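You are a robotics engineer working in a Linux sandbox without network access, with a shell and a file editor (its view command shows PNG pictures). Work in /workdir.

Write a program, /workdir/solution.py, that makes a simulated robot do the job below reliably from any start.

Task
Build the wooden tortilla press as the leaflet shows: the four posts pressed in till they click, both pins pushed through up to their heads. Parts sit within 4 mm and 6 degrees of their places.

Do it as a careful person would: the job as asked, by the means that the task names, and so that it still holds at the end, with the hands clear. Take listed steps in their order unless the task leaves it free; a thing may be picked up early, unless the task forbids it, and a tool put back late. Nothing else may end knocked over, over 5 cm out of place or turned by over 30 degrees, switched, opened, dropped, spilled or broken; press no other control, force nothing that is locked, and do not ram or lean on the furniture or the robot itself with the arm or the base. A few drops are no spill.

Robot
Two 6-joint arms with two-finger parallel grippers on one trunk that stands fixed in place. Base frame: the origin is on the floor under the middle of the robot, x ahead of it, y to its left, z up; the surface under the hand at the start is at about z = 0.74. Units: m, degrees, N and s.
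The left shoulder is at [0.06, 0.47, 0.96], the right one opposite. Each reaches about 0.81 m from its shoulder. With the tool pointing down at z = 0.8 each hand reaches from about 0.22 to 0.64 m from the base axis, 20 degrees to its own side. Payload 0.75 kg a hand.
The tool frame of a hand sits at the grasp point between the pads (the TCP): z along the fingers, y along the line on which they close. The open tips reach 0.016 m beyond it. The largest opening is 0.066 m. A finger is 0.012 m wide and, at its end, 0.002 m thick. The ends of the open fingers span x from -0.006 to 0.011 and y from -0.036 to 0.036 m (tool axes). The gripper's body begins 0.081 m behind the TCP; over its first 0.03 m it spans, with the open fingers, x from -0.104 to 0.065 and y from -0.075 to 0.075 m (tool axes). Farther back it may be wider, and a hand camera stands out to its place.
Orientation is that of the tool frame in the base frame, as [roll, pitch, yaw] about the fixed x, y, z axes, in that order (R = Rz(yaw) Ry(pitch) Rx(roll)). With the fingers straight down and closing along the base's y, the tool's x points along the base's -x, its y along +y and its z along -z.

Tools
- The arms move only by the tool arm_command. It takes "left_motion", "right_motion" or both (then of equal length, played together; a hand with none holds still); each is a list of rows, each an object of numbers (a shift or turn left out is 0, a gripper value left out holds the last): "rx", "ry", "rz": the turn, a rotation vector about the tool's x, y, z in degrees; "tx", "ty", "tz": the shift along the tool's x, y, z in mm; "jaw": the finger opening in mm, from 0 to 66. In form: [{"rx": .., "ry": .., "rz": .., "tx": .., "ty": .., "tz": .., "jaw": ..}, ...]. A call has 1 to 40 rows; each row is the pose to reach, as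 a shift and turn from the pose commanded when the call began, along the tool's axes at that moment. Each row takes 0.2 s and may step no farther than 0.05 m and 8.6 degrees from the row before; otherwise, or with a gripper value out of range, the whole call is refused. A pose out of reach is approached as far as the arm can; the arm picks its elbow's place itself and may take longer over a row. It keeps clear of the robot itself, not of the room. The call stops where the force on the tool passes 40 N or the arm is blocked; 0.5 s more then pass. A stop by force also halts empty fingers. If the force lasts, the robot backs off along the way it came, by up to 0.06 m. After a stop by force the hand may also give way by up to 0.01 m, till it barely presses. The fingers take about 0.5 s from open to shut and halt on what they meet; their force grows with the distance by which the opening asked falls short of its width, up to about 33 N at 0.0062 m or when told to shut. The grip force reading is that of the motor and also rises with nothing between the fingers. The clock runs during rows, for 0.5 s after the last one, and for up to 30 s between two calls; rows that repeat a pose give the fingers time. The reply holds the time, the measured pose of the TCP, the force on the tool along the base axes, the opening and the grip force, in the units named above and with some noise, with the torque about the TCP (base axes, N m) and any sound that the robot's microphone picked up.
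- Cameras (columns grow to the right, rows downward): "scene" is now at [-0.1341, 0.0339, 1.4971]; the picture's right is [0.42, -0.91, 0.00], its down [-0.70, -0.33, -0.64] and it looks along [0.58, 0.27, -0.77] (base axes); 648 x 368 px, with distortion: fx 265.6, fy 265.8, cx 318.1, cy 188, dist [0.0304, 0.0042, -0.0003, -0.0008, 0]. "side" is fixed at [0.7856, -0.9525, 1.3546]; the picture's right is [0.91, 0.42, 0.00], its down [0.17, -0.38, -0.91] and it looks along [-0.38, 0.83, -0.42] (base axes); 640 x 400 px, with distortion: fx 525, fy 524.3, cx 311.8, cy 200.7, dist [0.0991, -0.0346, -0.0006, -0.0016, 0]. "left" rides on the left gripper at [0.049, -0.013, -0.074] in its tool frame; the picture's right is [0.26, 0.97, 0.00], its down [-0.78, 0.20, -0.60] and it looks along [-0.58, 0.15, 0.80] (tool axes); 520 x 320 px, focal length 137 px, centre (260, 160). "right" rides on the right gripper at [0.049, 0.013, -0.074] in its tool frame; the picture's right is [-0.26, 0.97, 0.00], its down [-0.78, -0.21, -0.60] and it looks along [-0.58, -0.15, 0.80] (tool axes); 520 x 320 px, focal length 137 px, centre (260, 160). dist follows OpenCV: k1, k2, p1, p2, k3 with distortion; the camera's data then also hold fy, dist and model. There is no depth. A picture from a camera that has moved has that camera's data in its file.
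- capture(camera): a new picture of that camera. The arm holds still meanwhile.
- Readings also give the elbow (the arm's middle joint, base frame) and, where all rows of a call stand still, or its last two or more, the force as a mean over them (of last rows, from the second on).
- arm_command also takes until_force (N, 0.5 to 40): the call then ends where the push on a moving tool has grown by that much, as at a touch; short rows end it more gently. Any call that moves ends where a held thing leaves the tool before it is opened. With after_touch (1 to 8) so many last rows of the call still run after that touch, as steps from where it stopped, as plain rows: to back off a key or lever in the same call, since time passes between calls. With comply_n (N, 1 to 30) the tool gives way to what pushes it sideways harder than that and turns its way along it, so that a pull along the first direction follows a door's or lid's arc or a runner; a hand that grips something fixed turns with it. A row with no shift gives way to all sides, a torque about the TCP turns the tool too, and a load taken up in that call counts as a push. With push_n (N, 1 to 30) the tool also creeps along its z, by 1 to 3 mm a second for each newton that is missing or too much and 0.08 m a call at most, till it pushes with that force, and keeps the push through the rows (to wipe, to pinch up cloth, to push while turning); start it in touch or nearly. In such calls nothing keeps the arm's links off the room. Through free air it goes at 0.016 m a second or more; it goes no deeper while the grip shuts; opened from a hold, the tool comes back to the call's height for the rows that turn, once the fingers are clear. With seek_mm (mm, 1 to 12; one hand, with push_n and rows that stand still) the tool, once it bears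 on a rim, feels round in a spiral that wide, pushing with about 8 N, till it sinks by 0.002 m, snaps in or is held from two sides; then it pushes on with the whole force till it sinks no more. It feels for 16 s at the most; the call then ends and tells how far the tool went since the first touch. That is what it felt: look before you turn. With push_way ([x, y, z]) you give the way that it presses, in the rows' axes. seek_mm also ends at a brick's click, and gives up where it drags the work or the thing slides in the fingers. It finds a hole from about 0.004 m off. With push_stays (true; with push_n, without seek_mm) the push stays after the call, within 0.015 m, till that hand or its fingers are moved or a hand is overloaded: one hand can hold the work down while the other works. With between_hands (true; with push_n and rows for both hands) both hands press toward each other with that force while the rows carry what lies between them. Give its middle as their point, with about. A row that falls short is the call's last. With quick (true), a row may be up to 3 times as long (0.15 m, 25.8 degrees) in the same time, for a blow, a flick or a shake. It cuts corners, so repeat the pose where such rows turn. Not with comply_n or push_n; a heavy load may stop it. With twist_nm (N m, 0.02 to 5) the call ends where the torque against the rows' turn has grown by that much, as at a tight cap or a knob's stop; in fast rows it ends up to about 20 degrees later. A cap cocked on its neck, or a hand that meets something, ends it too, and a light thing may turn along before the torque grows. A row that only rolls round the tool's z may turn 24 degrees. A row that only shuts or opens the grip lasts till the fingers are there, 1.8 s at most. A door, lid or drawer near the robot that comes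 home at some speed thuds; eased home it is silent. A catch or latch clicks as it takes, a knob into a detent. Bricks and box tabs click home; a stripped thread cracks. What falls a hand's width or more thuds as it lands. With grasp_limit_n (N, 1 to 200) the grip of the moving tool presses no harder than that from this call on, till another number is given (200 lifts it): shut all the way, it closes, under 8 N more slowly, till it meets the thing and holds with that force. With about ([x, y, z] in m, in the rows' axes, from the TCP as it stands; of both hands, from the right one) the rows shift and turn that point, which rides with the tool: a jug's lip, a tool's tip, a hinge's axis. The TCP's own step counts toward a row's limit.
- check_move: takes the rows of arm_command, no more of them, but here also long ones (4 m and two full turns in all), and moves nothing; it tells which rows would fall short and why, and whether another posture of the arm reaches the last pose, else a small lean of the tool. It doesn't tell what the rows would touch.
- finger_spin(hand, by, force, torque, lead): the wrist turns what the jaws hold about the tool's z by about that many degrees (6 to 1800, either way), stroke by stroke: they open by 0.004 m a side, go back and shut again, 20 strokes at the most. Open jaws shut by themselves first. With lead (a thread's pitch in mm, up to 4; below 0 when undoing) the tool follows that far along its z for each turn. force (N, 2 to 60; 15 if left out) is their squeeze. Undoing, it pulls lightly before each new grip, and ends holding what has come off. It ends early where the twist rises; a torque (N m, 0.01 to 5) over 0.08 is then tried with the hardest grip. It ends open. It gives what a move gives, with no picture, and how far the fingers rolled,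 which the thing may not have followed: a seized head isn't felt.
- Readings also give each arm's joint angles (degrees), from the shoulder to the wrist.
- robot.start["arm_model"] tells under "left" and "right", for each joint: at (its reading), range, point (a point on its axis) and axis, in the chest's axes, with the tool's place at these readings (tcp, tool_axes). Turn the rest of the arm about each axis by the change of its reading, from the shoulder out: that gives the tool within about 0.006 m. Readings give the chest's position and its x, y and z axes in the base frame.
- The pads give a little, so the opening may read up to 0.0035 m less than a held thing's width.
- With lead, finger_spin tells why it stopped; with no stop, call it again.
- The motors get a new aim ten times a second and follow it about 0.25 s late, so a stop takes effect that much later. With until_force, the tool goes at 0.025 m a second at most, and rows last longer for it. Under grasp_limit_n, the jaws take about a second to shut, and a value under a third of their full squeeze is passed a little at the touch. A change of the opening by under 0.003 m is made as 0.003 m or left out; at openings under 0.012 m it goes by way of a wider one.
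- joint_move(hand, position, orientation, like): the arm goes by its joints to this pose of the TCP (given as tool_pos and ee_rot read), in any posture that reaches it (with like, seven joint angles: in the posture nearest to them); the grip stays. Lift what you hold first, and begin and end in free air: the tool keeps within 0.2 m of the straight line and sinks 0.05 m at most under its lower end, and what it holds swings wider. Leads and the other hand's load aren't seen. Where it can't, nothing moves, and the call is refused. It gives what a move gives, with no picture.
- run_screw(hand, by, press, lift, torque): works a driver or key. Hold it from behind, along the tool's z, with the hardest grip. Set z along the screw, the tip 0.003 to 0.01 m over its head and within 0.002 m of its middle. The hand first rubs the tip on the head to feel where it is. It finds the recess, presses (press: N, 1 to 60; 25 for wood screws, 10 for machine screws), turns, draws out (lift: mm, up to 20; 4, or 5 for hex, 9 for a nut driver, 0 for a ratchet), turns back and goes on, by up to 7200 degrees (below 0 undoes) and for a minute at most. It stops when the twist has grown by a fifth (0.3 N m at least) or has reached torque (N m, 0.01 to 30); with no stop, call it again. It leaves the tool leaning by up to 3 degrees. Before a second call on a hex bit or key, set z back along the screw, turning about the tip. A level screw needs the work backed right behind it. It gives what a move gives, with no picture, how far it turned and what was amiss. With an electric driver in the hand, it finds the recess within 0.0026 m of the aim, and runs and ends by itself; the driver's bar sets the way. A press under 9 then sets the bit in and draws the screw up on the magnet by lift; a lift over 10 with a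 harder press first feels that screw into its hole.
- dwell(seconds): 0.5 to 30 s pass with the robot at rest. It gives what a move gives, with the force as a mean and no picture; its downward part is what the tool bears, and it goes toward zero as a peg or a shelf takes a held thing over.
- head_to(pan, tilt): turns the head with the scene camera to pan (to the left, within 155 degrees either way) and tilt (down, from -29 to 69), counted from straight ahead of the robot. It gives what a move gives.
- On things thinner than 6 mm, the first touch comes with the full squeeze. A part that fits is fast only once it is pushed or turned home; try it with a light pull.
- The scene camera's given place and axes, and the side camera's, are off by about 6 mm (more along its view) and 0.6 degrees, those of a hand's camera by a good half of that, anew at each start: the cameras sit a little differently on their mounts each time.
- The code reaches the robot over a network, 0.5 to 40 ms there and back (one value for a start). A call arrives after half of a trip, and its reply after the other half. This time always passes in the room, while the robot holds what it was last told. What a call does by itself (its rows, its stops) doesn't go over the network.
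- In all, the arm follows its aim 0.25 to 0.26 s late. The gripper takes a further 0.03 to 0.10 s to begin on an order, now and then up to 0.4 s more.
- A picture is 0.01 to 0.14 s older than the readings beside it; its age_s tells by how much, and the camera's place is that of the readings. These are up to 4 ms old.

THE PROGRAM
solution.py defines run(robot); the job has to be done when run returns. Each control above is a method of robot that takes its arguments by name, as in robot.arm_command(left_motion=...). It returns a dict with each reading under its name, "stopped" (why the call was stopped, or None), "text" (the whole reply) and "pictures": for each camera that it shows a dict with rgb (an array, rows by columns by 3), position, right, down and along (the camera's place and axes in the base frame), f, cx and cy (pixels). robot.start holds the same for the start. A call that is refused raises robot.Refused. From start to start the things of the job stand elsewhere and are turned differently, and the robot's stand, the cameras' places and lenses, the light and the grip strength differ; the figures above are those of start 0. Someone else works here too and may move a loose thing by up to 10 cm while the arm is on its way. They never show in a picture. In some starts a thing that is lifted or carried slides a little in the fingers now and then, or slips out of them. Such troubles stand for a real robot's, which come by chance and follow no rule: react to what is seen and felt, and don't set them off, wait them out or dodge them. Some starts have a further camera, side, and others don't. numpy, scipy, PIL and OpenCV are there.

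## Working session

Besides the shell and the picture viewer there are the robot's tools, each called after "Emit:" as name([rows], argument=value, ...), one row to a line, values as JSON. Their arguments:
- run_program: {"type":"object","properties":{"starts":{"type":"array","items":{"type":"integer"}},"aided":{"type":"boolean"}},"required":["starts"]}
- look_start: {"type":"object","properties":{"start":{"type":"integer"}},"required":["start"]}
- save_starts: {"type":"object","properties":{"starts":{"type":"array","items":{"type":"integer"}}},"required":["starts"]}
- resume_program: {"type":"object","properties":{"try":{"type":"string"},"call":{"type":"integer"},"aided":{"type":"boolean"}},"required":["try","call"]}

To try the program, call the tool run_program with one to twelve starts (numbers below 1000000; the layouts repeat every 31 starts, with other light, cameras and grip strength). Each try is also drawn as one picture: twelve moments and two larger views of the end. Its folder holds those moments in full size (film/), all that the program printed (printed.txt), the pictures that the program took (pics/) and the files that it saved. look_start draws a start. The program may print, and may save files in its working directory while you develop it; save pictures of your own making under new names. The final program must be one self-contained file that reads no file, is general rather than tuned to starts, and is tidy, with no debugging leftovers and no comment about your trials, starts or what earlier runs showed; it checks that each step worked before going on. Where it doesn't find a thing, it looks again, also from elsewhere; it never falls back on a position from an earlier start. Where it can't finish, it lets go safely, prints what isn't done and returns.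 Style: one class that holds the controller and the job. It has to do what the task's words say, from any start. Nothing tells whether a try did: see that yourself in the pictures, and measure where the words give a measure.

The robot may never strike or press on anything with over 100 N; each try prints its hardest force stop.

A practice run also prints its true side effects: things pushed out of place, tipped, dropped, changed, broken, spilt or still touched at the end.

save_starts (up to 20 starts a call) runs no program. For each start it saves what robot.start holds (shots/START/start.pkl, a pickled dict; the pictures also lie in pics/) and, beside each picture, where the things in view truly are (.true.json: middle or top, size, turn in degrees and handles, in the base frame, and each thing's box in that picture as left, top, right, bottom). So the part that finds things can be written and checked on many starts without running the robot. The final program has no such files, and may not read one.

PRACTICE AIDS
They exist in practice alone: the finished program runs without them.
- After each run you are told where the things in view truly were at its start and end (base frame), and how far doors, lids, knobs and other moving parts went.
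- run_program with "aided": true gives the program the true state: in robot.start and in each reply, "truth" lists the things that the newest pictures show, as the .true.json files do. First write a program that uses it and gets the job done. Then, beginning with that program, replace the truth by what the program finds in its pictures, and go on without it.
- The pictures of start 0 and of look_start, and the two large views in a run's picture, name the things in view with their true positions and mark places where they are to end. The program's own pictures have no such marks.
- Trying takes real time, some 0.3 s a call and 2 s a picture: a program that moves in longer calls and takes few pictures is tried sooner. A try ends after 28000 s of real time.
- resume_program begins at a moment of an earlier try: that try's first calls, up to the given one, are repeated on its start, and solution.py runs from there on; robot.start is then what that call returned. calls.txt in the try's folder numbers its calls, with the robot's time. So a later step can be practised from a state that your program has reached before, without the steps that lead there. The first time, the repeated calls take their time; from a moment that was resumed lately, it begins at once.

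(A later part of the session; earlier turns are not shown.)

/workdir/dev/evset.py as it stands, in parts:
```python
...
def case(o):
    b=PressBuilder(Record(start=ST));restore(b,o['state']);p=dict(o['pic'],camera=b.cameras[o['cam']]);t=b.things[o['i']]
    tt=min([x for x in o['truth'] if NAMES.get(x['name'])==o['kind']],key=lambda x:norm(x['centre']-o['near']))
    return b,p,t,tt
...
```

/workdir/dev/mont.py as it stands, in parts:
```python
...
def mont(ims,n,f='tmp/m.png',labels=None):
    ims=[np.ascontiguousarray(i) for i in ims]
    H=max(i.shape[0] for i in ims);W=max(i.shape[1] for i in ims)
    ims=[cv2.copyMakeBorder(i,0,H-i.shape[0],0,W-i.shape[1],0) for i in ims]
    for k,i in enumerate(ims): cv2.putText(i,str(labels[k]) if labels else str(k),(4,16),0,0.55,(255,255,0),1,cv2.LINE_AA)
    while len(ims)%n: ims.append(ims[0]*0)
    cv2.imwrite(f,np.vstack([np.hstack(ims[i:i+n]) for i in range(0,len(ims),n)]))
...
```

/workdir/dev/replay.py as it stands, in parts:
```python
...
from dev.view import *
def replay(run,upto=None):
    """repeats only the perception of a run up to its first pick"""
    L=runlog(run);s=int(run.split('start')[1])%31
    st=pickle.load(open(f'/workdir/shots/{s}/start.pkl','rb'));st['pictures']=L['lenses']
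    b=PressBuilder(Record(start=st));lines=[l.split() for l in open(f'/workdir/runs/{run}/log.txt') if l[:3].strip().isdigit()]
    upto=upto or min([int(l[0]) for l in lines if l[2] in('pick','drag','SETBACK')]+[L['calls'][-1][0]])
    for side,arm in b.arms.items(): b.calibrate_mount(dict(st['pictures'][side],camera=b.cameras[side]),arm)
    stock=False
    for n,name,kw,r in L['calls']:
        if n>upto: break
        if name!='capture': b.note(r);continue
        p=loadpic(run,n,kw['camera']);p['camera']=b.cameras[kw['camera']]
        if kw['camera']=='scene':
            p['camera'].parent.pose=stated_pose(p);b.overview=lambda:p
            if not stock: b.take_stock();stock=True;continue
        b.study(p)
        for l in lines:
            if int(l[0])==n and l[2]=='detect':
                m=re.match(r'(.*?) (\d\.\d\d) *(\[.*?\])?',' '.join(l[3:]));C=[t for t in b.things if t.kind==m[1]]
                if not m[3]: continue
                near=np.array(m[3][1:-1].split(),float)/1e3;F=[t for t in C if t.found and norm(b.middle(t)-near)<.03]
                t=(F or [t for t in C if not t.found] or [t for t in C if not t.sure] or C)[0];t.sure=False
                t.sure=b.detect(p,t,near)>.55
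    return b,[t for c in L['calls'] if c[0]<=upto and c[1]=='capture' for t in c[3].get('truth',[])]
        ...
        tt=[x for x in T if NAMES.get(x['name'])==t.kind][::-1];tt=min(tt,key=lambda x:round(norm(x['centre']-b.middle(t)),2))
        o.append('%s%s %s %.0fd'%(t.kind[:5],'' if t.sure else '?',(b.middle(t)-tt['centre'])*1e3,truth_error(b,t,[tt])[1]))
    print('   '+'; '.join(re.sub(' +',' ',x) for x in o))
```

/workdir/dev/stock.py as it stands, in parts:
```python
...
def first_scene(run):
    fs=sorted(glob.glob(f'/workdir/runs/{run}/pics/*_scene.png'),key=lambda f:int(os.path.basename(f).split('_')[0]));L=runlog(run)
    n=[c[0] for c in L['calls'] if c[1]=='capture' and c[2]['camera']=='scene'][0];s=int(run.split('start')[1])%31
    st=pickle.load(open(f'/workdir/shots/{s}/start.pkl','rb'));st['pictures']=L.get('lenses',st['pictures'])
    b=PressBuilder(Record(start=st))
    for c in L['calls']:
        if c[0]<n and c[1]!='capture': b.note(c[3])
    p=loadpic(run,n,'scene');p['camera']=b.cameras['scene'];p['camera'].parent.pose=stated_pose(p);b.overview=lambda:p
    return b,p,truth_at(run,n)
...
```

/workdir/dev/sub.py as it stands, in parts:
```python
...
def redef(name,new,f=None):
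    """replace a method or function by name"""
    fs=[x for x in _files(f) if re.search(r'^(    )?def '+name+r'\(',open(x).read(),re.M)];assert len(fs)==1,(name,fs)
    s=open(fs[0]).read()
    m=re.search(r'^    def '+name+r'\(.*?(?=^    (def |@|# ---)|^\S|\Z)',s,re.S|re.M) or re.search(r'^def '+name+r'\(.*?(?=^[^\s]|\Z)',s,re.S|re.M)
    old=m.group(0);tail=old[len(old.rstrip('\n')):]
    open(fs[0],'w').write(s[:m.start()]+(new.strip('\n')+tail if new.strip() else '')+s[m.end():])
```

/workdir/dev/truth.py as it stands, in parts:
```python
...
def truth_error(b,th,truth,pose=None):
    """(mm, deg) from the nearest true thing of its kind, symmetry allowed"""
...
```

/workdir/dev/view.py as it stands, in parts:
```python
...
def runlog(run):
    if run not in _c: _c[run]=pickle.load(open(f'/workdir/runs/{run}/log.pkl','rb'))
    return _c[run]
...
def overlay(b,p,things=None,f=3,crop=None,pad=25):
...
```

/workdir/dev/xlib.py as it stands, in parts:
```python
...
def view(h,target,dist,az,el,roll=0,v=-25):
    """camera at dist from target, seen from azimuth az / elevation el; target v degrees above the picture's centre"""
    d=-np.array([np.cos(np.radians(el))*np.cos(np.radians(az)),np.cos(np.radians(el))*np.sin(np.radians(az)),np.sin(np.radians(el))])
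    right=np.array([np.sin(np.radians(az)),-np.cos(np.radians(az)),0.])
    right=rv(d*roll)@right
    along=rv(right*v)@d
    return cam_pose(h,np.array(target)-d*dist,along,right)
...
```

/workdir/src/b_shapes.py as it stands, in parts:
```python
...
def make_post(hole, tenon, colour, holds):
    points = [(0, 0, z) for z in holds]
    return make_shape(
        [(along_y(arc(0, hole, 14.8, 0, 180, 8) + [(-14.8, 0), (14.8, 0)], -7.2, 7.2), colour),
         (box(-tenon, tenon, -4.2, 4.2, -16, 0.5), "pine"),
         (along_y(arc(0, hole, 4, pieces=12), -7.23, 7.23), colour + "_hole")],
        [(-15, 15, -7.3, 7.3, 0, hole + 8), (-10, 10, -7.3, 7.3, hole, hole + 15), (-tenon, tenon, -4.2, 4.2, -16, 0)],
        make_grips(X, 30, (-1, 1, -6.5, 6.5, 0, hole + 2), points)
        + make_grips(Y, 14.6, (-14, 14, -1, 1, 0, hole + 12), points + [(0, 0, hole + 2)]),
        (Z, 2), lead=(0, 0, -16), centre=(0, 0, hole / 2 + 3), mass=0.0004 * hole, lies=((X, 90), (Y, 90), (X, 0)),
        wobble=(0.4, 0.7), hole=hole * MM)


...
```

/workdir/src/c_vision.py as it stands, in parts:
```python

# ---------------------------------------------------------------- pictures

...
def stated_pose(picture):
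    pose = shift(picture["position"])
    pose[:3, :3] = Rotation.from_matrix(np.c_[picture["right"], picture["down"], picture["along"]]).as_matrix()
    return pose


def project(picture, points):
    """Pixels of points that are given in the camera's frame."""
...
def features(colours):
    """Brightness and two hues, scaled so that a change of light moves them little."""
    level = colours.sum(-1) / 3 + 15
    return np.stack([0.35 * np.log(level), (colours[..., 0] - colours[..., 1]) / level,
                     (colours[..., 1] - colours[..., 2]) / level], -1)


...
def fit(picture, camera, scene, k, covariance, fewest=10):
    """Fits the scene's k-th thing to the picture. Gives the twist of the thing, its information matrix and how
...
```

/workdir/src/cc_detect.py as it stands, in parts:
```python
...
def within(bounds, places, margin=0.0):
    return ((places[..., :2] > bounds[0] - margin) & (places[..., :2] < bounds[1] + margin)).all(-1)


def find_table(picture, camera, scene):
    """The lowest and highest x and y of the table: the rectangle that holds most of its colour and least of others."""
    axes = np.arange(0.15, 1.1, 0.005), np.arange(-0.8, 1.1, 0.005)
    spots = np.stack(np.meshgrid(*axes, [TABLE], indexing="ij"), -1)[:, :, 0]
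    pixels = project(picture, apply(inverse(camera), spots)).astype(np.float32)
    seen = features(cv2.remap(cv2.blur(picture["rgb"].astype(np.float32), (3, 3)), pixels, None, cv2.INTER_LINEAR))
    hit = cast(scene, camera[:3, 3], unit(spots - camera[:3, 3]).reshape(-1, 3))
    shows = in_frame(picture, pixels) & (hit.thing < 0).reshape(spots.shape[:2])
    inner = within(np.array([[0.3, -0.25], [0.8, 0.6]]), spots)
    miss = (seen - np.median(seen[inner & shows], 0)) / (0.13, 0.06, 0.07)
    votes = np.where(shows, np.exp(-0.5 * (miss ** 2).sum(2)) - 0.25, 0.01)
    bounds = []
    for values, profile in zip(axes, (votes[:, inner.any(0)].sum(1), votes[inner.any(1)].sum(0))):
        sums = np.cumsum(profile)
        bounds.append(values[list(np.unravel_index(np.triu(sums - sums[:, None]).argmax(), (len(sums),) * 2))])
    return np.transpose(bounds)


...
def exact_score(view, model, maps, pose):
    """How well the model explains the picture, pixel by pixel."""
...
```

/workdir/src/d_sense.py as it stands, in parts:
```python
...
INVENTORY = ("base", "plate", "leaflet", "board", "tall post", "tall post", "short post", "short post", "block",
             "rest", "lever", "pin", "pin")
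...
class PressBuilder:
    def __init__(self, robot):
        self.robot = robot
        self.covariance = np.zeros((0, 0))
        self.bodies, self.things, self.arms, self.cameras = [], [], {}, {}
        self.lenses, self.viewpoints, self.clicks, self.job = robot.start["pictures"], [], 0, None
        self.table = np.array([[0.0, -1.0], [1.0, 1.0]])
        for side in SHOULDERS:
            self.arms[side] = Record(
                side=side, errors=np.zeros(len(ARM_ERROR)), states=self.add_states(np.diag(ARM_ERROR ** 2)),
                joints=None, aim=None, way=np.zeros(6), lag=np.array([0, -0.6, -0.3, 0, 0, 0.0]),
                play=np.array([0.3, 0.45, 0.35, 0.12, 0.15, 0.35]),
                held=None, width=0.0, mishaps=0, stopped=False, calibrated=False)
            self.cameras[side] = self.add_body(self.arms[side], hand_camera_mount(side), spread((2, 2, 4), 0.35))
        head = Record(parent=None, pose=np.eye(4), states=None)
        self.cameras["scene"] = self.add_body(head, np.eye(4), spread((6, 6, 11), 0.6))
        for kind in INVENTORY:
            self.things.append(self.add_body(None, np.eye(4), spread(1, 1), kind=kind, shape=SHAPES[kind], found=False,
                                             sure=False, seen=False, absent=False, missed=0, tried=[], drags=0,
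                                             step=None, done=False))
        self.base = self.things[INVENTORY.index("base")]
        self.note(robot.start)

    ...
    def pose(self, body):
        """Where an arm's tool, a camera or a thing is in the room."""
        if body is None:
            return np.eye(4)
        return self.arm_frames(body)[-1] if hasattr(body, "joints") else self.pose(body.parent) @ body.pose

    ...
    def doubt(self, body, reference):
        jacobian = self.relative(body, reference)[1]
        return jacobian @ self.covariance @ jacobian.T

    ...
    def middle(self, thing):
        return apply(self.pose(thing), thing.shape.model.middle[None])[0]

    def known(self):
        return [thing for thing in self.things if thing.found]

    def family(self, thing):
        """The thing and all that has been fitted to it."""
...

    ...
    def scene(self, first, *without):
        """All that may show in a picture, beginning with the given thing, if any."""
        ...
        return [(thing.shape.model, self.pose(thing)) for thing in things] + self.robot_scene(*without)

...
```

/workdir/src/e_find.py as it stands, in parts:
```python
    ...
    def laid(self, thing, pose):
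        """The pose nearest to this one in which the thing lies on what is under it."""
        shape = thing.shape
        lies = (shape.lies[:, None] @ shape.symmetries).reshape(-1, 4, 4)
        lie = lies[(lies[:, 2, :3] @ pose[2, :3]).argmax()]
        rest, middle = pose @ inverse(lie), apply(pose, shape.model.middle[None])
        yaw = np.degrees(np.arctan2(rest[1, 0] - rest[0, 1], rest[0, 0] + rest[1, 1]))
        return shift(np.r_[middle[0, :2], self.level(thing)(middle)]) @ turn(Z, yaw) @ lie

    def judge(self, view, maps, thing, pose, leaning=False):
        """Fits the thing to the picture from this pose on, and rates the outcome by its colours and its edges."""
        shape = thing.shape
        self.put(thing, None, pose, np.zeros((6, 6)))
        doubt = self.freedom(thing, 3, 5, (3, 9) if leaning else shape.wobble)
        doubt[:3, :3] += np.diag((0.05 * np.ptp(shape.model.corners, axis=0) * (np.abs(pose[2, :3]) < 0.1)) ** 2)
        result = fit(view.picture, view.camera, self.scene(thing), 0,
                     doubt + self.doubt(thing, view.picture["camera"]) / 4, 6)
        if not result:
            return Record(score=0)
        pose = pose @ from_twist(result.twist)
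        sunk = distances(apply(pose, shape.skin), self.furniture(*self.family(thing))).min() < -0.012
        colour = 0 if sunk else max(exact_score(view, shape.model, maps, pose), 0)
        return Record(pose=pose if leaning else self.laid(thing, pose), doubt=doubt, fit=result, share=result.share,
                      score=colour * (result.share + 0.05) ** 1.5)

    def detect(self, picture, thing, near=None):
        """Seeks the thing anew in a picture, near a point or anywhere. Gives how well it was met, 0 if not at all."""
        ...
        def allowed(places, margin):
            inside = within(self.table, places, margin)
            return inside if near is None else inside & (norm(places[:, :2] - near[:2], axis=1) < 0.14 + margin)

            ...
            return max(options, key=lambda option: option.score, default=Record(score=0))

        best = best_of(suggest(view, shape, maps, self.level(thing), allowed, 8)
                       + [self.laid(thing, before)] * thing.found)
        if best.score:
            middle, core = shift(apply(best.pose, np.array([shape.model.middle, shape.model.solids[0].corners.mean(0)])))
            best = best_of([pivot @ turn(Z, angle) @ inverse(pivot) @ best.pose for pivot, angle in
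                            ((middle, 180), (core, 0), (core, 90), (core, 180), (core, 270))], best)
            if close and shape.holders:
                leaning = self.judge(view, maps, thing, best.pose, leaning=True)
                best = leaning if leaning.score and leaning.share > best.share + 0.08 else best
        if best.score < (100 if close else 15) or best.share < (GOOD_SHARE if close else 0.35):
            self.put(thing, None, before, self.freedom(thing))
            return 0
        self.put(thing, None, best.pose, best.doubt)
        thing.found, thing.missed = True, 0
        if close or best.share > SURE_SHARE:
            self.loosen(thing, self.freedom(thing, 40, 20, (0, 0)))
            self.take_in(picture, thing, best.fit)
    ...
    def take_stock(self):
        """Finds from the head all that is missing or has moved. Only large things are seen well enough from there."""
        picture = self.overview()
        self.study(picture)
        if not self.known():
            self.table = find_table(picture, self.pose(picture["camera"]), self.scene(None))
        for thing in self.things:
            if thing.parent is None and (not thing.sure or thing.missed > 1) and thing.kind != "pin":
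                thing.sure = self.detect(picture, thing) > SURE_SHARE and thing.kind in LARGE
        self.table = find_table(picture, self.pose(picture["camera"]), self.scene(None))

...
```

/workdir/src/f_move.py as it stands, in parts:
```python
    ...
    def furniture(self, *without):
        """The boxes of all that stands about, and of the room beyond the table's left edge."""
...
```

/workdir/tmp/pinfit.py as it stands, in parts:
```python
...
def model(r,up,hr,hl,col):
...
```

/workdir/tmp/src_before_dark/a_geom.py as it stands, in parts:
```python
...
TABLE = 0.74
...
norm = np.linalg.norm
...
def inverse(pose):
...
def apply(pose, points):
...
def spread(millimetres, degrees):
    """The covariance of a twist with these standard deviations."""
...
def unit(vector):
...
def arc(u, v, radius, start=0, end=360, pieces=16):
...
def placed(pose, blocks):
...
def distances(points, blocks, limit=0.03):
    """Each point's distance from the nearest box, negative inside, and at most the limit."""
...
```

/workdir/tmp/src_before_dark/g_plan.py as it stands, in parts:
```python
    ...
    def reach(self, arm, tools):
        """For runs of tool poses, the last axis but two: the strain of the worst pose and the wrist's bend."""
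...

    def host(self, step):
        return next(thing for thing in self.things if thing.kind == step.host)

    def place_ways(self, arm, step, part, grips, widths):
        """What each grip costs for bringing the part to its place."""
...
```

```bash
cd /workdir && cat > tmp/ed5.py <<'E'
from dev.sub import *
redef('find_table','''
def find_table(picture, camera):
    """The lowest and highest x and y of the table: the first long, straight edges on the way out from its middle.
    Its far edge is out of reach."""
    def edge(way, start, end, span):
        values = np.arange(start, end, 0.004)
        spots = TABLE * Z + values[:, None, None] * way + np.linspace(*span, 80)[:, None] * np.abs(np.cross(Z, way))
        pixels = project(picture, apply(inverse(camera), spots)).astype(np.float32)
        seen = features(cv2.remap(picture["rgb"].astype(np.float32), pixels, None, cv2.INTER_LINEAR))
        steps = np.percentile(norm(seen[5:] - seen[:-5], axis=2), 25, axis=1)
        first = np.argmax(np.r_[steps[:-1] > 0.055, True])
        return (values[first + steps[first:first + 5].argmax()] + 0.01) * way.sum()

    return np.array([[edge(-X, -0.33, -0.14, (-0.25, 0.6)), edge(-Y, 0.15, 0.7, (0.3, 0.8))],
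                     [0.86, edge(Y, 0.5, 1.05, (0.3, 0.8))]])
''')
sub('''        if not self.known():
            self.table = find_table(picture, self.pose(picture["camera"]), self.scene(None))
''','''        self.table = find_table(picture, self.pose(picture["camera"]))
''')
sub('''        self.table = find_table(picture, self.pose(picture["camera"]), self.scene(None))
''','')
E
./py tmp/ed5.py; cat > tmp/t8.py <<'E'
from dev.stock import *
for d in sorted(glob.glob('runs/01[678]_start*')):
    run=os.path.basename(d)
    try: b,p,T=first_scene(run)
    except Exception as e: print(run,repr(e));continue
    B=find_table(p,b.pose(p['camera']));print(run,B.ravel()*1e3,(B[1,1]-B[0,1])*1e3);runlog(run).clear()
for s in range(31):
    st=pickle.load(open(f'/workdir/shots/{s}/start.pkl','rb'));p=st['pictures']['scene'];B=find_table(p,stated_pose(p));print(s,B.ravel()*1e3,round((B[1,1]-B[0,1])*1e3),end='; ')
E
./py tmp/t8.py
```

```text
016_start10 [ 212. -528.  860.  730.] 1258.0000000000005
016_start15 [ 312. -428.  860.  814.] 1242.0000000000005
016_start17 [ 228. -472.  860.  762.] 1234.0000000000005
016_start2 [ 248. -432.  860.  826.] 1258.0000000000005
016_start20 [ 228. -380.  860.  866.] 1246.0000000000005
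016_start21 [ 240. -436.  860.  830.] 1266.0000000000005
016_start24 [ 212. -320.  860.  934.] 1254.0000000000005
016_start25 [ 272. -516.  860.  738.] 1254.0000000000005
016_start27 [ 220. -368.  860.  894.] 1262.0000000000005
016_start4 [ 248. -572.  860.  666.] 1238.0000000000005
016_start5 [ 272. -440.  860.  814.] 1254.0000000000005
016_start6 [ 228. -472.  860.  762.] 1234.0000000000005
017_start1 [ 232. -544.  860.  726.] 1270.0000000000005
017_start28 [ 232. -532.  860.  722.] 1254.0000000000005
017_start7 [ 224. -540.  860.  722.] 1262.0000000000005
017_start8 [ 224. -432.  860.  830.] 1262.0000000000005
018_start0 [ 224. -428.  860.  822.] 1250.0000000000005
018_start10 IndexError('list index out of range')
018_start11 [ 228. -532.  860.  706.] 1238.0000000000005
018_start17 [ 228. -468.  860.  762.] 1230.0000000000005
018_start18 [ 264. -412.  860.  830.] 1242.0000000000005
018_start19 [ 220. -312.  860.  930.] 1242.0000000000005
018_start2 IndexError('list index out of range')
018_start20 [ 228. -380.  860.  866.] 1246.0000000000005
018_start21 IndexError('list index out of range')
018_start4 [ 248. -572.  860.  666.] 1238.0000000000005
018_start5 [ 276. -440.  860.  814.] 1254.0000000000005
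018_start6 [ 232. -472.  860.  766.] 1238.0000000000005
0 [ 224. -432.  860.  826.] 1258; 1 [ 232. -548.  860. 1038.] 1586; 2 [ 256. -420.  860.  826.] 1246; 3 [ 228. -484.  860.  774.] 1258; 4 [ 236. -572.  860.  702.] 1274; 5 [ 280. -232.  860.  814.] 1046; 6 [ 228. -480.  860.  762.] 1242; 7 [ 220. -540.  860.  722.] 1262; 8 [ 224. -428.  860.  830.] 1258; 9 [ 232. -424.  860.  822.] 1246; 10 [ 216. -524.  860.  730.] 1254; 11 [ 232. -532.  860.  706.] 1238; 12 [ 216. -300.  860.  738.] 1038; 13 [ 220. -312.  860.  914.] 1226; 14 [ 272. -520.  860.  722.] 1242; 15 [ 296. -200.  860.  802.] 1002; 16 [ 308. -548.  860.  698.] 1246; 17 [ 240. -472.  860. 1038.] 1510; 18 [ 268. -408.  860.  830.] 1238; 19 [ 220. -308.  860.  934.] 1242; 20 [ 228. -384.  860.  866.] 1250; 21 [ 228. -428.  860.  830.] 1258; 22 [ 232. -452.  860.  798.] 1250; 23 [ 232. -256.  860.  774.] 1030; 24 [ 212. -316.  860.  930.] 1246; 25 [ 276. -516.  860.  738.] 1254; 26 [ 280. -420.  860.  854.] 1274; 27 [ 224. -368.  860.  894.] 1262; 28 [ 228. -536.  860. 1038.] 1574; 29 [ 228. -368.  860.  882.] 1250; 30 [ 232. -208.  860.  826.] 1034; 
```

```bash
cd /workdir && cat > tmp/ed6.py <<'E'
from dev.sub import *
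sub('''        steps = np.percentile(norm(seen[5:] - seen[:-5], axis=2), 25, axis=1)
''','''        steps = seen[5:] - seen[:-5]
        steps = np.percentile((steps * unit(np.median(steps, 1, keepdims=True))).sum(2), 25, axis=1)
''')
sub("steps[:-1] > 0.055","steps[:-1] > 0.05")
sub("inside = within(self.table, places, margin)","inside = within(self.table, places, margin + 0.02)")
E
./py tmp/ed6.py; ./py tmp/t8.py | head -28 | awk '{printf "%s | ", $0} NR%2==0 {print ""}'; for s in 5 15 16 14 26 25; do ./py - <<E
import json,glob
T=[x for f in glob.glob('shots/$s/pics/*.true.json') for x in json.load(open(f))['things']];print($s,sorted({(t['centre'][0],t['name']) for t in T})[:3])
E
done
```

```text
016_start10 [ 212. -524.  860.  730.] 1254.0000000000005 | 016_start15 [ 212. -428.  860.  814.] 1242.0000000000005 | 
016_start17 [ 224. -472.  860.  762.] 1234.0000000000005 | 016_start2 [ 216. -432.  860.  826.] 1258.0000000000005 | 
016_start20 [ 228. -380.  860.  866.] 1246.0000000000005 | 016_start21 [ 228. -436.  860.  830.] 1266.0000000000005 | 
016_start24 [ 212. -316.  860.  934.] 1250.0000000000005 | 016_start25 [ 272. -516.  860.  738.] 1254.0000000000005 | 
016_start27 [ 220. -368.  860.  894.] 1262.0000000000005 | 016_start4 [ 236. -572.  860.  666.] 1238.0000000000005 | 
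016_start5 [ 216. -440.  860.  814.] 1254.0000000000005 | 016_start6 [ 228. -472.  860.  766.] 1238.0000000000005 | 
017_start1 [ 232. -544.  860.  726.] 1270.0000000000005 | 017_start28 [ 228. -532.  860.  722.] 1254.0000000000005 | 
017_start7 [ 224. -540.  860.  722.] 1262.0000000000005 | 017_start8 [ 224. -432.  860.  830.] 1262.0000000000005 | 
018_start0 [ 224. -428.  860.  822.] 1250.0000000000005 | 018_start10 IndexError('list index out of range') | 
018_start11 [ 228. -532.  860.  706.] 1238.0000000000005 | 018_start17 [ 224. -468.  860.  762.] 1230.0000000000005 | 
018_start18 [ 264. -408.  860.  830.] 1238.0000000000005 | 018_start19 [ 220. -312.  860.  930.] 1242.0000000000005 | 
018_start2 IndexError('list index out of range') | 018_start20 [ 228. -380.  860.  866.] 1246.0000000000005 | 
018_start21 IndexError('list index out of range') | 018_start4 [ 236. -572.  860.  666.] 1238.0000000000005 | 
018_start5 [ 216. -440.  860.  814.] 1254.0000000000005 | 018_start6 [ 228. -472.  860.  766.] 1238.0000000000005 | 
5 [(0.237, 'short post'), (0.281, 'steel pin'), (0.287, 'steel pin')]
15 [(0.311, 'steel pin'), (0.328, 'pin rest'), (0.336, 'steel pin')]
16 [(0.266, 'steel pin'), (0.285, 'tall post'), (0.287, 'pin rest')]
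14 [(0.283, 'steel pin'), (0.295, 'pin rest'), (0.298, 'steel pin')]
26 [(0.242, 'steel pin'), (0.262, 'pin rest'), (0.27, 'pressure block')]
25 [(0.37, 'steel pin'), (0.378, 'pressure block'), (0.378, 'steel pin')]
```

```bash
cd /workdir && cat > tmp/ed7.py <<'E'
from dev.sub import *
sub("places, margin + 0.02)","places, margin + 0.03)")
sub('''        sunk = distances(apply(pose, shape.skin), self.furniture(*self.family(thing))).min() < -0.012
        colour = 0 if sunk else max(exact_score(view, shape.model, maps, pose), 0)
''','''        gap = distances(apply(pose, shape.skin), self.furniture(*self.family(thing))).min()
        colour = 0 if gap < -0.012 or (leaning and gap > 0.003) else max(exact_score(view, shape.model, maps, pose), 0)
''')
sub('''            if close and shape.holders:
''','''            if close and shape.holders and best.share < 0.75:
''')
sub("leaning.share > best.share + 0.08","leaning.share > best.share + 0.12")
E
./py tmp/ed7.py; cat > dev/evdet.py <<'E'
from dev.evset import *
from dev.stock import first_scene
part=int(sys.argv[1]);tb={};R={}
for o in SET[part::2]:
    b,p,t,tt=case(o)
    if o['run'] not in tb:
        b0,p0,_=first_scene(o['run']);tb[o['run']]=find_table(p0,b0.pose(p0['camera']));runlog(o['run']).clear()
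    b.table=tb[o['run']];t0=time.time();sh=b.detect(p,t,o['near']);e=truth_error(b,t,[tt]);low=apply(b.pose(t),t.shape.model.corners)[:,2].min()*1e3
    R.setdefault(o['kind'],[]).append((sh,e[1],time.time()-t0))
    if sh<.65 or e[1]>4 or e[0]>15: print(o['run'],o['n'],o['kind'],'%.2f'%sh,'%.0fmm %.0fd'%e,'low %.0f'%low,'true tilt',tt['tilt'],flush=True)
for k,v in R.items(): print(k,np.median(v,0))
E
./py dev/evdet.py 0 > tmp/r1.txt & ./py dev/evdet.py 1 > tmp/r2.txt; wait; sort tmp/r1.txt tmp/r2.txt
```

```text
018_start0 30 short post 0.62 3mm 0d low 740 true tilt 90
018_start0 37 pin 0.89 4mm 4d low 756 true tilt 14
018_start0 39 pin 0.89 3mm 5d low 755 true tilt 14
018_start11 113 short post 0.64 10mm 0d low 740 true tilt 90
018_start11 22 tall post 0.58 9mm 0d low 740 true tilt 90
018_start11 24 short post 0.65 8mm 2d low 740 true tilt 90
018_start11 28 short post 0.62 8mm 1d low 740 true tilt 90
018_start11 34 pin 0.94 81mm 4d low 755 true tilt 14
018_start11 36 pin 0.97 10mm 4d low 755 true tilt 14
018_start11 38 pin 0.96 10mm 4d low 755 true tilt 14
018_start17 22 tall post 0.74 4mm 83d low 740 true tilt 90
018_start17 24 tall post 0.72 4mm 83d low 740 true tilt 90
018_start17 28 short post 0.65 4mm 1d low 740 true tilt 90
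018_start17 32 short post 0.54 4mm 3d low 740 true tilt 90
018_start18 108 lever 0.74 16mm 1d low 740 true tilt 0
018_start18 40 lever 0.00 1169mm 69d low -12 true tilt 0
018_start18 42 lever 0.00 875mm 158d low 740 true tilt 0
018_start18 44 lever 0.00 874mm 21d low 740 true tilt 0
018_start18 76 lever 0.00 885mm 159d low 739 true tilt 0
018_start18 81 lever 0.00 524mm 163d low 740 true tilt 0
018_start18 91 lever 0.00 903mm 21d low 740 true tilt 0
018_start18 93 lever 0.00 1086mm 105d low 740 true tilt 0
018_start19 36 pin 0.97 68mm 0d low 756 true tilt 14
018_start20 29 block 0.86 10mm 7d low 739 true tilt 14
018_start20 58 short post 0.60 11mm 1d low 740 true tilt 90
018_start4 91 short post 0.64 10mm 0d low 740 true tilt 90
018_start5 33 pin 0.87 10mm 4d low 756 true tilt 14
018_start6 22 tall post 0.47 4mm 1d low 740 true tilt 90
018_start6 24 short post 0.62 5mm 1d low 740 true tilt 90
018_start6 26 short post 0.53 3mm 2d low 740 true tilt 90
018_start6 29 block 0.56 3mm 1d low 740 true tilt 0
018_start6 31 block 0.57 8mm 91d low 740 true tilt 0
018_start6 35 pin 0.85 5mm 4d low 755 true tilt 14
018_start6 48 short post 0.64 4mm 1d low 740 true tilt 90
block [0.9 1.2 0.9]
block [0.9 1.8 1.1]
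lever [ 0.  21.3  0.8]
lever [0.7 0.4 1.4]
pin [1.  0.5 0.8]
pin [1.  0.5 0.9]
short post [0.7 0.6 1. ]
short post [0.7 0.7 1. ]
tall post [0.8 0.6 1. ]
tall post [0.8 0.9 1.1]
```

```bash
cd /workdir && cat > tmp/t9.py <<'E'
from dev.evset import *
from dev.stock import first_scene
ims=[];labs=[]
for a in sys.argv[1:]:
    run,n=a.split(':');o=[o for o in SET if o['run']=='018_start'+run and o['n']==int(n)][0];b,p,t,tt=case(o)
    b0,p0,_=first_scene(o['run']);b.table=find_table(p0,b0.pose(p0['camera']));J=PressBuilder.judge;out=[]
    def judge(s,view,maps,thing,pose,leaning=False):
        r=J(s,view,maps,thing,pose,leaning)
        if r.score: out.append((round(r.score),round(float(r.share),2),r.fit.count,np.round(truth_error(s,thing,[tt],r.pose)).tolist(),(r.fit.twist*[1e3,1e3,1e3,57,57,57]).round(1).tolist()))
        return r
    PressBuilder.judge=judge;sh=b.detect(p,t,o['near']);PressBuilder.judge=J;print(a,sorted(out)[::-1][:3],np.sqrt(np.diag(b.doubt(p['camera'],b.base)))*[1e3,1e3,1e3,57,57,57])
    ims.append(overlay(b,p,[t],4,(90,80)));labs.append(a+' %.2f'%sh)
mont(ims,4,labels=labs)
E
./py tmp/t9.py 6:22 6:24 6:26 6:29 6:31 17:32 11:22 20:58
```

```text
6:22 [(2029, 0.47, 172, [4.0, 1.0], [-1.6, 0.1, -1.2, 0.3, 2.2, -0.3]), (1974, 0.46, 172, [4.0, 1.0], [0.0, 0.1, 0.1, 0.2, -0.0, -0.3]), (1880, 0.45, 172, [4.0, 1.0], [-2.9, 0.1, 1.9, 0.2, 1.1, -0.2])] [0.5 0.7 0.7 0.2 0.1 0.2]
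6:24 [(2211, 0.62, 133, [6.0, 1.0], [1.7, -0.3, 1.8, -0.1, -1.0, 0.0]), (2209, 0.62, 133, [6.0, 1.0], [0.0, -0.2, 0.0, -0.1, -0.0, 0.0]), (2201, 0.62, 134, [6.0, 1.0], [1.2, -0.3, 0.1, -0.1, -1.1, 0.0])] [0.4 0.6 0.6 0.2 0.2 0.1]
6:26 [(1632, 0.53, 139, [3.0, 3.0], [-1.1, -0.2, -0.2, 0.1, 2.2, -0.3]), (1485, 0.49, 139, [3.0, 2.0], [-1.5, -0.2, 0.0, 0.1, 0.4, -0.2]), (1359, 0.46, 139, [4.0, 4.0], [-0.0, -0.2, 0.1, 0.0, -1.0, -0.2])] [0.7 0.5 0.8 0.2 0.2 0.2]
6:29 [(1395, 0.56, 128, [3.0, 0.0], [0.9, 1.0, -0.4, 1.2, 0.1, -0.6]), (1245, 0.51, 129, [3.0, 0.0], [0.0, -0.1, -0.3, -1.2, -0.0, -0.0]), (1245, 0.51, 129, [3.0, 0.0], [0.0, -0.1, -0.3, -1.2, -0.0, -0.0])] [0.5 0.5 0.4 0.1 0.2 0.1]
6:31 [(1501, 0.57, 126, [8.0, 90.0], [0.1, 0.2, -1.3, 0.6, -0.1, 0.3]), (1478, 0.56, 126, [8.0, 90.0], [-0.0, 0.2, 0.0, 0.6, -0.0, 0.3]), (1466, 0.53, 114, [4.0, 0.0], [-0.6, -0.5, -0.3, -1.1, -0.1, -2.7])] [0.5 0.5 0.4 0.1 0.1 0.1]
17:32 [(1314, 0.54, 133, [4.0, 3.0], [-11.0, -0.1, -0.5, 0.1, 15.4, -0.2]), (1299, 0.53, 133, [4.0, 1.0], [-0.8, -0.3, 0.1, 0.1, 2.3, -0.3]), (1283, 0.52, 133, [4.0, 2.0], [-0.5, -0.2, -0.1, 0.0, 0.7, -0.1])] [0.4 0.6 0.7 0.1 0.1 0.1]
11:22 [(2306, 0.58, 163, [10.0, 0.0], [3.5, -0.6, 0.7, -0.0, -1.4, 0.7]), (2224, 0.57, 164, [9.0, 0.0], [0.5, -0.5, 0.0, 0.0, -0.7, 0.8]), (2176, 0.56, 164, [9.0, 0.0], [0.3, -0.4, 0.1, 0.0, -0.2, 0.7])] [0.8 0.7 1.  0.2 0.2 0.2]
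20:58 [(1710, 0.6, 144, [11.0, 1.0], [-0.0, -0.2, -0.0, 0.5, 0.0, 0.3]), (1699, 0.6, 144, [11.0, 1.0], [-0.1, -0.2, -0.7, 0.5, 0.4, 0.3]), (1697, 0.6, 146, [11.0, 0.0], [0.7, -0.2, -1.3, 0.5, 2.2, 0.3])] [0.4 0.6 0.6 0.1 0.1 0.1]
```

View /workdir/tmp/m.png

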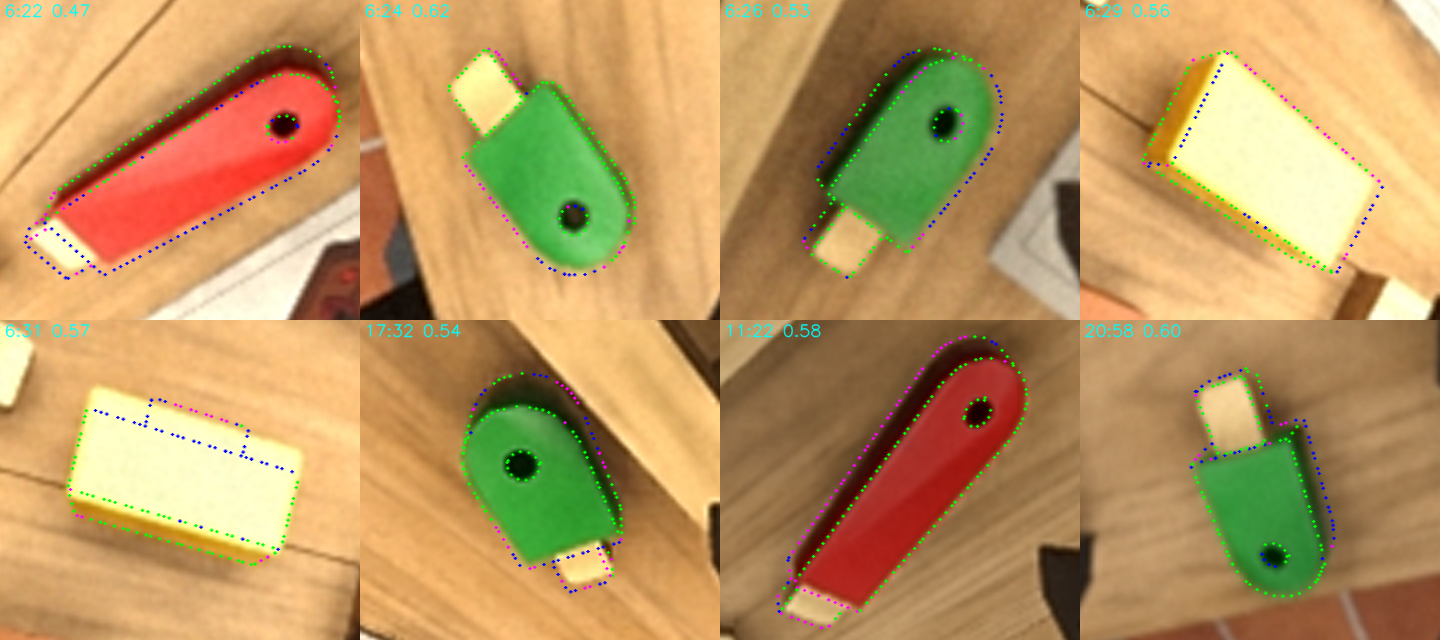

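```bash
cd /workdir && cat > tmp/ed8.py <<'E'
from dev.sub import *
sub('''doubt + self.doubt(thing, view.picture["camera"]) / 4, 6)''','''doubt + self.doubt(thing, view.picture["camera"]) / 4 + spread(1.2, 0.3), 6)''')
sub('''        shape = thing.shape
        lies = (shape.lies[:, None] @ shape.symmetries).reshape(-1, 4, 4)
        lie = lies[(lies[:, 2, :3] @ pose[2, :3]).argmax()]
        rest, middle = pose @ inverse(lie), apply(pose, shape.model.middle[None])
        yaw =''','''        shape = thing.shape
        lies, middle = shape.lies, apply(pose, shape.model.middle[None])
        if thing.kind == "pin":
            rest = self.first("rest")
            lies = lies[:1] if distances(middle, placed(self.pose(rest), rest.shape.blocks))[0] < 0.02 else lies[1:]
        lies = (lies[:, None] @ shape.symmetries).reshape(-1, 4, 4)
        lie = lies[(lies[:, 2, :3] @ pose[2, :3]).argmax()]
        turned = pose @ inverse(lie)
        yaw =''')
sub("np.arctan2(rest[1, 0] - rest[0, 1], rest[0, 0] + rest[1, 1])","np.arctan2(turned[1, 0] - turned[0, 1], turned[0, 0] + turned[1, 1])")
redef('host','''
    def host(self, step):
        return self.first(step.host)
''')
sub('''    def known(self):''','''    def first(self, kind):
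        return self.things[INVENTORY.index(kind)]

    def known(self):''')
sub('self.base = self.things[INVENTORY.index("base")]','self.base = self.first("base")')
sub("arc(0, hole, 14.8, 0, 180, 8) + [(-14.8, 0), (14.8, 0)], -7.2, 7.2)","arc(0, hole, 14.7, 0, 180, 8) + [(-14.7, 0), (14.7, 0)], -7.15, 7.15)")
sub("-7.23, 7.23","-7.18, 7.18")
sub('''t.sure=b.detect(p,t,near)>.55''','''t.sure=b.detect(p,t,near)>.45;t.sh=getattr(t,'sh',[])+[round(float(b.last),2)]''','dev/replay.py')
sub('''def replay(''','''_D=PressBuilder.detect
def _d(s,*a): s.last=_D(s,*a);return s.last
PressBuilder.detect=_d
def replay(''','dev/replay.py')
sub("""'%s%s %s %.0fd'%(t.kind[:5],'' if t.sure else '?',(b.middle(t)-tt['centre'])*1e3,truth_error(b,t,[tt])[1])""","""'%s%s %s %.0fd %s'%(t.kind[:5],'' if t.sure else '?',(b.middle(t)-tt['centre'])*1e3,truth_error(b,t,[tt])[1],getattr(t,'sh',''))""",'dev/replay.py')
E
./py tmp/ed8.py; (./py dev/replay.py 018_start4 018_start6 018_start0 018_start11 > tmp/r1.txt & ./py dev/replay.py 018_start17 018_start19 018_start20 018_start5 > tmp/r2.txt; wait; cat tmp/r1.txt tmp/r2.txt)
```

```text
018_start4 stand {'left': [4.5, 1.1, -0.8], 'right': [0.4, -1.5, 0.4]} 28s peak MB 270
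   base [-3.7 -0.5 -0.2] 0d ; plate [-3.4 -0.6 0.1] 0d ; leafl [-23.8 -0.6 2. ] 1d ; board [-3.7 -1.3 -0.1] 0d ; tall [-3.6 -1. -0.1] 0d [0.89]; tall [-3.1 -1.2 -0.1] 1d [0.86]; short [-3.2 -1.1 0.3] 0d [0.86]; short [-2.9 -1.1 0. ] 1d [0.93]; block [-3.2 -1.2 -0.6] 0d [0.82, 0.91]; rest [-3.6 -0.8 -2.3] 0d ; lever [-4.5 -0.6 -0. ] 0d [0.78]; pin [-4.6 -1.4 0.5] 0d [0.97, 0.93]; pin [-4.3 -1.1 0.7] 1d [0.94, 0.91]
018_start6 stand {'left': [-1.7, 0.6, 0.1], 'right': [4.5, -0.9, 0.8]} 24s peak MB 289
   base [ 7. -3.2 -0.1] 0d ; plate [10. -2. -0.1] 0d ; leafl [-14.3 -7.8 2.5] 1d ; board [ 3.3 -5.1 0.3] 1d ; tall [ 2.5 -4.7 -0.1] 1d [0.85]; tall [ 7.2 -5.9 0. ] 1d [0.87]; short [ 6.7 -2. -0.2] 1d [0.94]; short [ 3.6 -5.9 -0.1] 1d [0.68]; block [ 5.8 -6.3 0.7] 3d [0.79, 0.85]; rest [ 3.5 -2.6 -2.3] 1d ; lever [10.3 -5.1 -0.1] 1d [0.9]; pin [ 3.7 -2.8 0.4] 1d [0.87, 0.96, 0.96]; pin [ 3.2 -2.8 -0. ] 1d [0.96]
018_start0 stand {'left': [0.4, 2.2, 0.5], 'right': [1.1, -0.8, 2.3]} 23s peak MB 309
   base [-1.2 -0.4 -0.1] 0d ; plate [0.6 0.3 0.1] 0d ; leafl [-20.4 -3.9 2.8] 1d ; board [-2.3 -1.4 0.2] 0d ; tall [-1.7 -1.5 0.1] 1d [0.79]; tall [-1.4 -2.2 -0.1] 0d [0.89]; short [-2.7 -1.1 -0.2] 1d [0.75]; short [ 1.4 -1.9 -3.7] 9d [0.67, 0.76]; block [ 0.4 -2.4 -1.6] 1d [0.97]; rest [-1.5 -0.9 -2.5] 1d ; lever [ 3.1 -0.9 -0. ] 0d [0.82]; pin [-2.4 -0.6 0.1] 1d [0.89, 0.94, 0.94]; pin [-2.3 -0.7 -0.3] 1d [0.91, 1.0]
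018_start11 stand {'left': [2.2, 0.6, 0.6], 'right': [2.2, -1.9, 1.6]} 19s peak MB 314
   base [2.5 0.1 0.1] 0d ; plate [ 3.2 -0.2 -0.1] 0d ; leafl [-16. -1.4 1.5] 1d ; board [ 3.5 -0.8 0.1] 0d ; tall [ 4.4 -1.8 0.4] 1d [0.94]; tall [ 3.9 -0.4 -0.3] 1d [0.98]; short [ 3.6 -0.4 0.2] 1d [0.84]; short [3.1 0.3 0. ] 1d [0.87, 0.87]; block [ 4.1 -1.8 -1. ] 2d [0.85]; rest [ 4.5 -0.3 -2.8] 0d ; lever [ 2.8 1.2 -0. ] 0d [0.89]; pin [ 4. -1.1 0.2] 0d [0.99, 0.98, 0.99]; pin [ 2.4 -1.5 -0.1] 0d [0.99]
018_start17 stand {'left': [0.9, -0.5, 0.3], 'right': [2.8, -2.7, -1.1]} 31s peak MB 272
   base [ 0.9 1.4 -0.4] 0d ; plate [ 0.7 1.2 -0.1] 0d ; leafl [-18.7 -1.8 2.9] 1d ; board [ 1.2 -0.1 0.4] 0d ; tall [ 1.3 -0.5 -0.1] 0d [0.82]; tall [ 1. -0.4 -0.5] 83d [0.83, 0.77]; short [ 1.4 -0.6 0.1] 0d [0.81, 0.78, 0.83]; short [1.8 0.1 0.2] 1d [0.8]; block [ 2. 0.1 -0.7] 3d [0.95]; rest [ 1.1 -0.2 -2.1] 0d ; lever [-1.6 2.3 -0.1] 0d [0.79]; pin [ 0.8 -0.4 -0.1] 1d [0.99, 0.98]; pin [ 0.8 -0. 0.4] 0d [0.99, 0.98]
018_start19 stand {'left': [-1.8, -0.0, 0.9], 'right': [1.6, 0.9, 0.9]} 22s peak MB 307
   base [ 2.5 -0.8 0. ] 1d ; plate [ 3.4 -0.1 0.1] 0d ; leafl [-16.7 -3.6 1.1] 1d ; board [ 1.1 -2. -0.1] 0d ; tall [ 0.7 -1.7 -0.3] 1d [0.81]; tall [ 1.2 -0.7 -0. ] 0d [0.96]; short [ 1.3 -2.4 -0.1] 1d [0.98]; short [ 2.6 -2.6 -0.4] 1d [0.9]; block [ 1.3 -3. -1.4] 1d [0.91]; rest [ 1.1 -1.2 -2. ] 0d ; lever [ 3. -0.7 -0.1] 1d [0.93]; pin [ 1.8 -1.7 1.1] 0d [0.99, 1.0, 0.95]; pin [ 1.7 -1.5 0.5] 1d [1.0]
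018_start20 stand {'left': [-0.6, -1.2, -1.3], 'right': [0.3, -1.3, 1.5]} 24s peak MB 310
   base [ 0.4 -2.4 -0.1] 0d ; plate [ 0.5 -0.7 0.1] 1d ; leafl [-20.3 -5.6 2.4] 1d ; board [-1.7 -3.2 0. ] 0d ; tall [-0.8 -2.2 -0.5] 0d [0.85]; tall [-0.4 -3.5 0.3] 0d [0.88]; short [-1.4 -2. -0. ] 0d [0.87]; short [-0.3 -3.4 -0. ] 1d [0.94]; block [-1.2 -3.5 -0.4] 4d [0.87]; rest [-1.1 -2.1 -2.4] 0d ; lever [ 0.9 -3.1 0. ] 0d [0.75]; pin [-2.2 -2.2 -0.2] 1d [0.91, 0.99]; pin [-2.1 -2.2 0.6] 0d [0.91, 0.96]
018_start5 stand {'left': [0.6, -0.8, -1.8], 'right': [-2.0, -2.6, 1.8]} 19s peak MB 330
   base [ 0.6 1.4 -0.1] 0d ; plate [-1.1 1. -0. ] 1d ; leafl [-18.3 2.7 1.9] 1d ; board [2.5 0.7 0.2] 0d ; tall [1.7 1. 0.1] 1d [0.92]; tall [2. 1.8 0.1] 1d [0.76]; short [ 3.8 -0.8 -0.2] 0d [0.98]; short [ 4.2 0.8 -0.3] 1d [0.85]; block [ 3.5 0.9 -0.1] 1d [0.93]; rest [ 2.7 -0.3 -2.6] 0d ; lever [ 0.1 3.1 -0. ] 0d [0.93]; pin [ 2.9 -0.8 -0.1] 0d [0.87, 0.86]; pin [3.5 0.5 0.7] 0d [0.83, 0.85]
```

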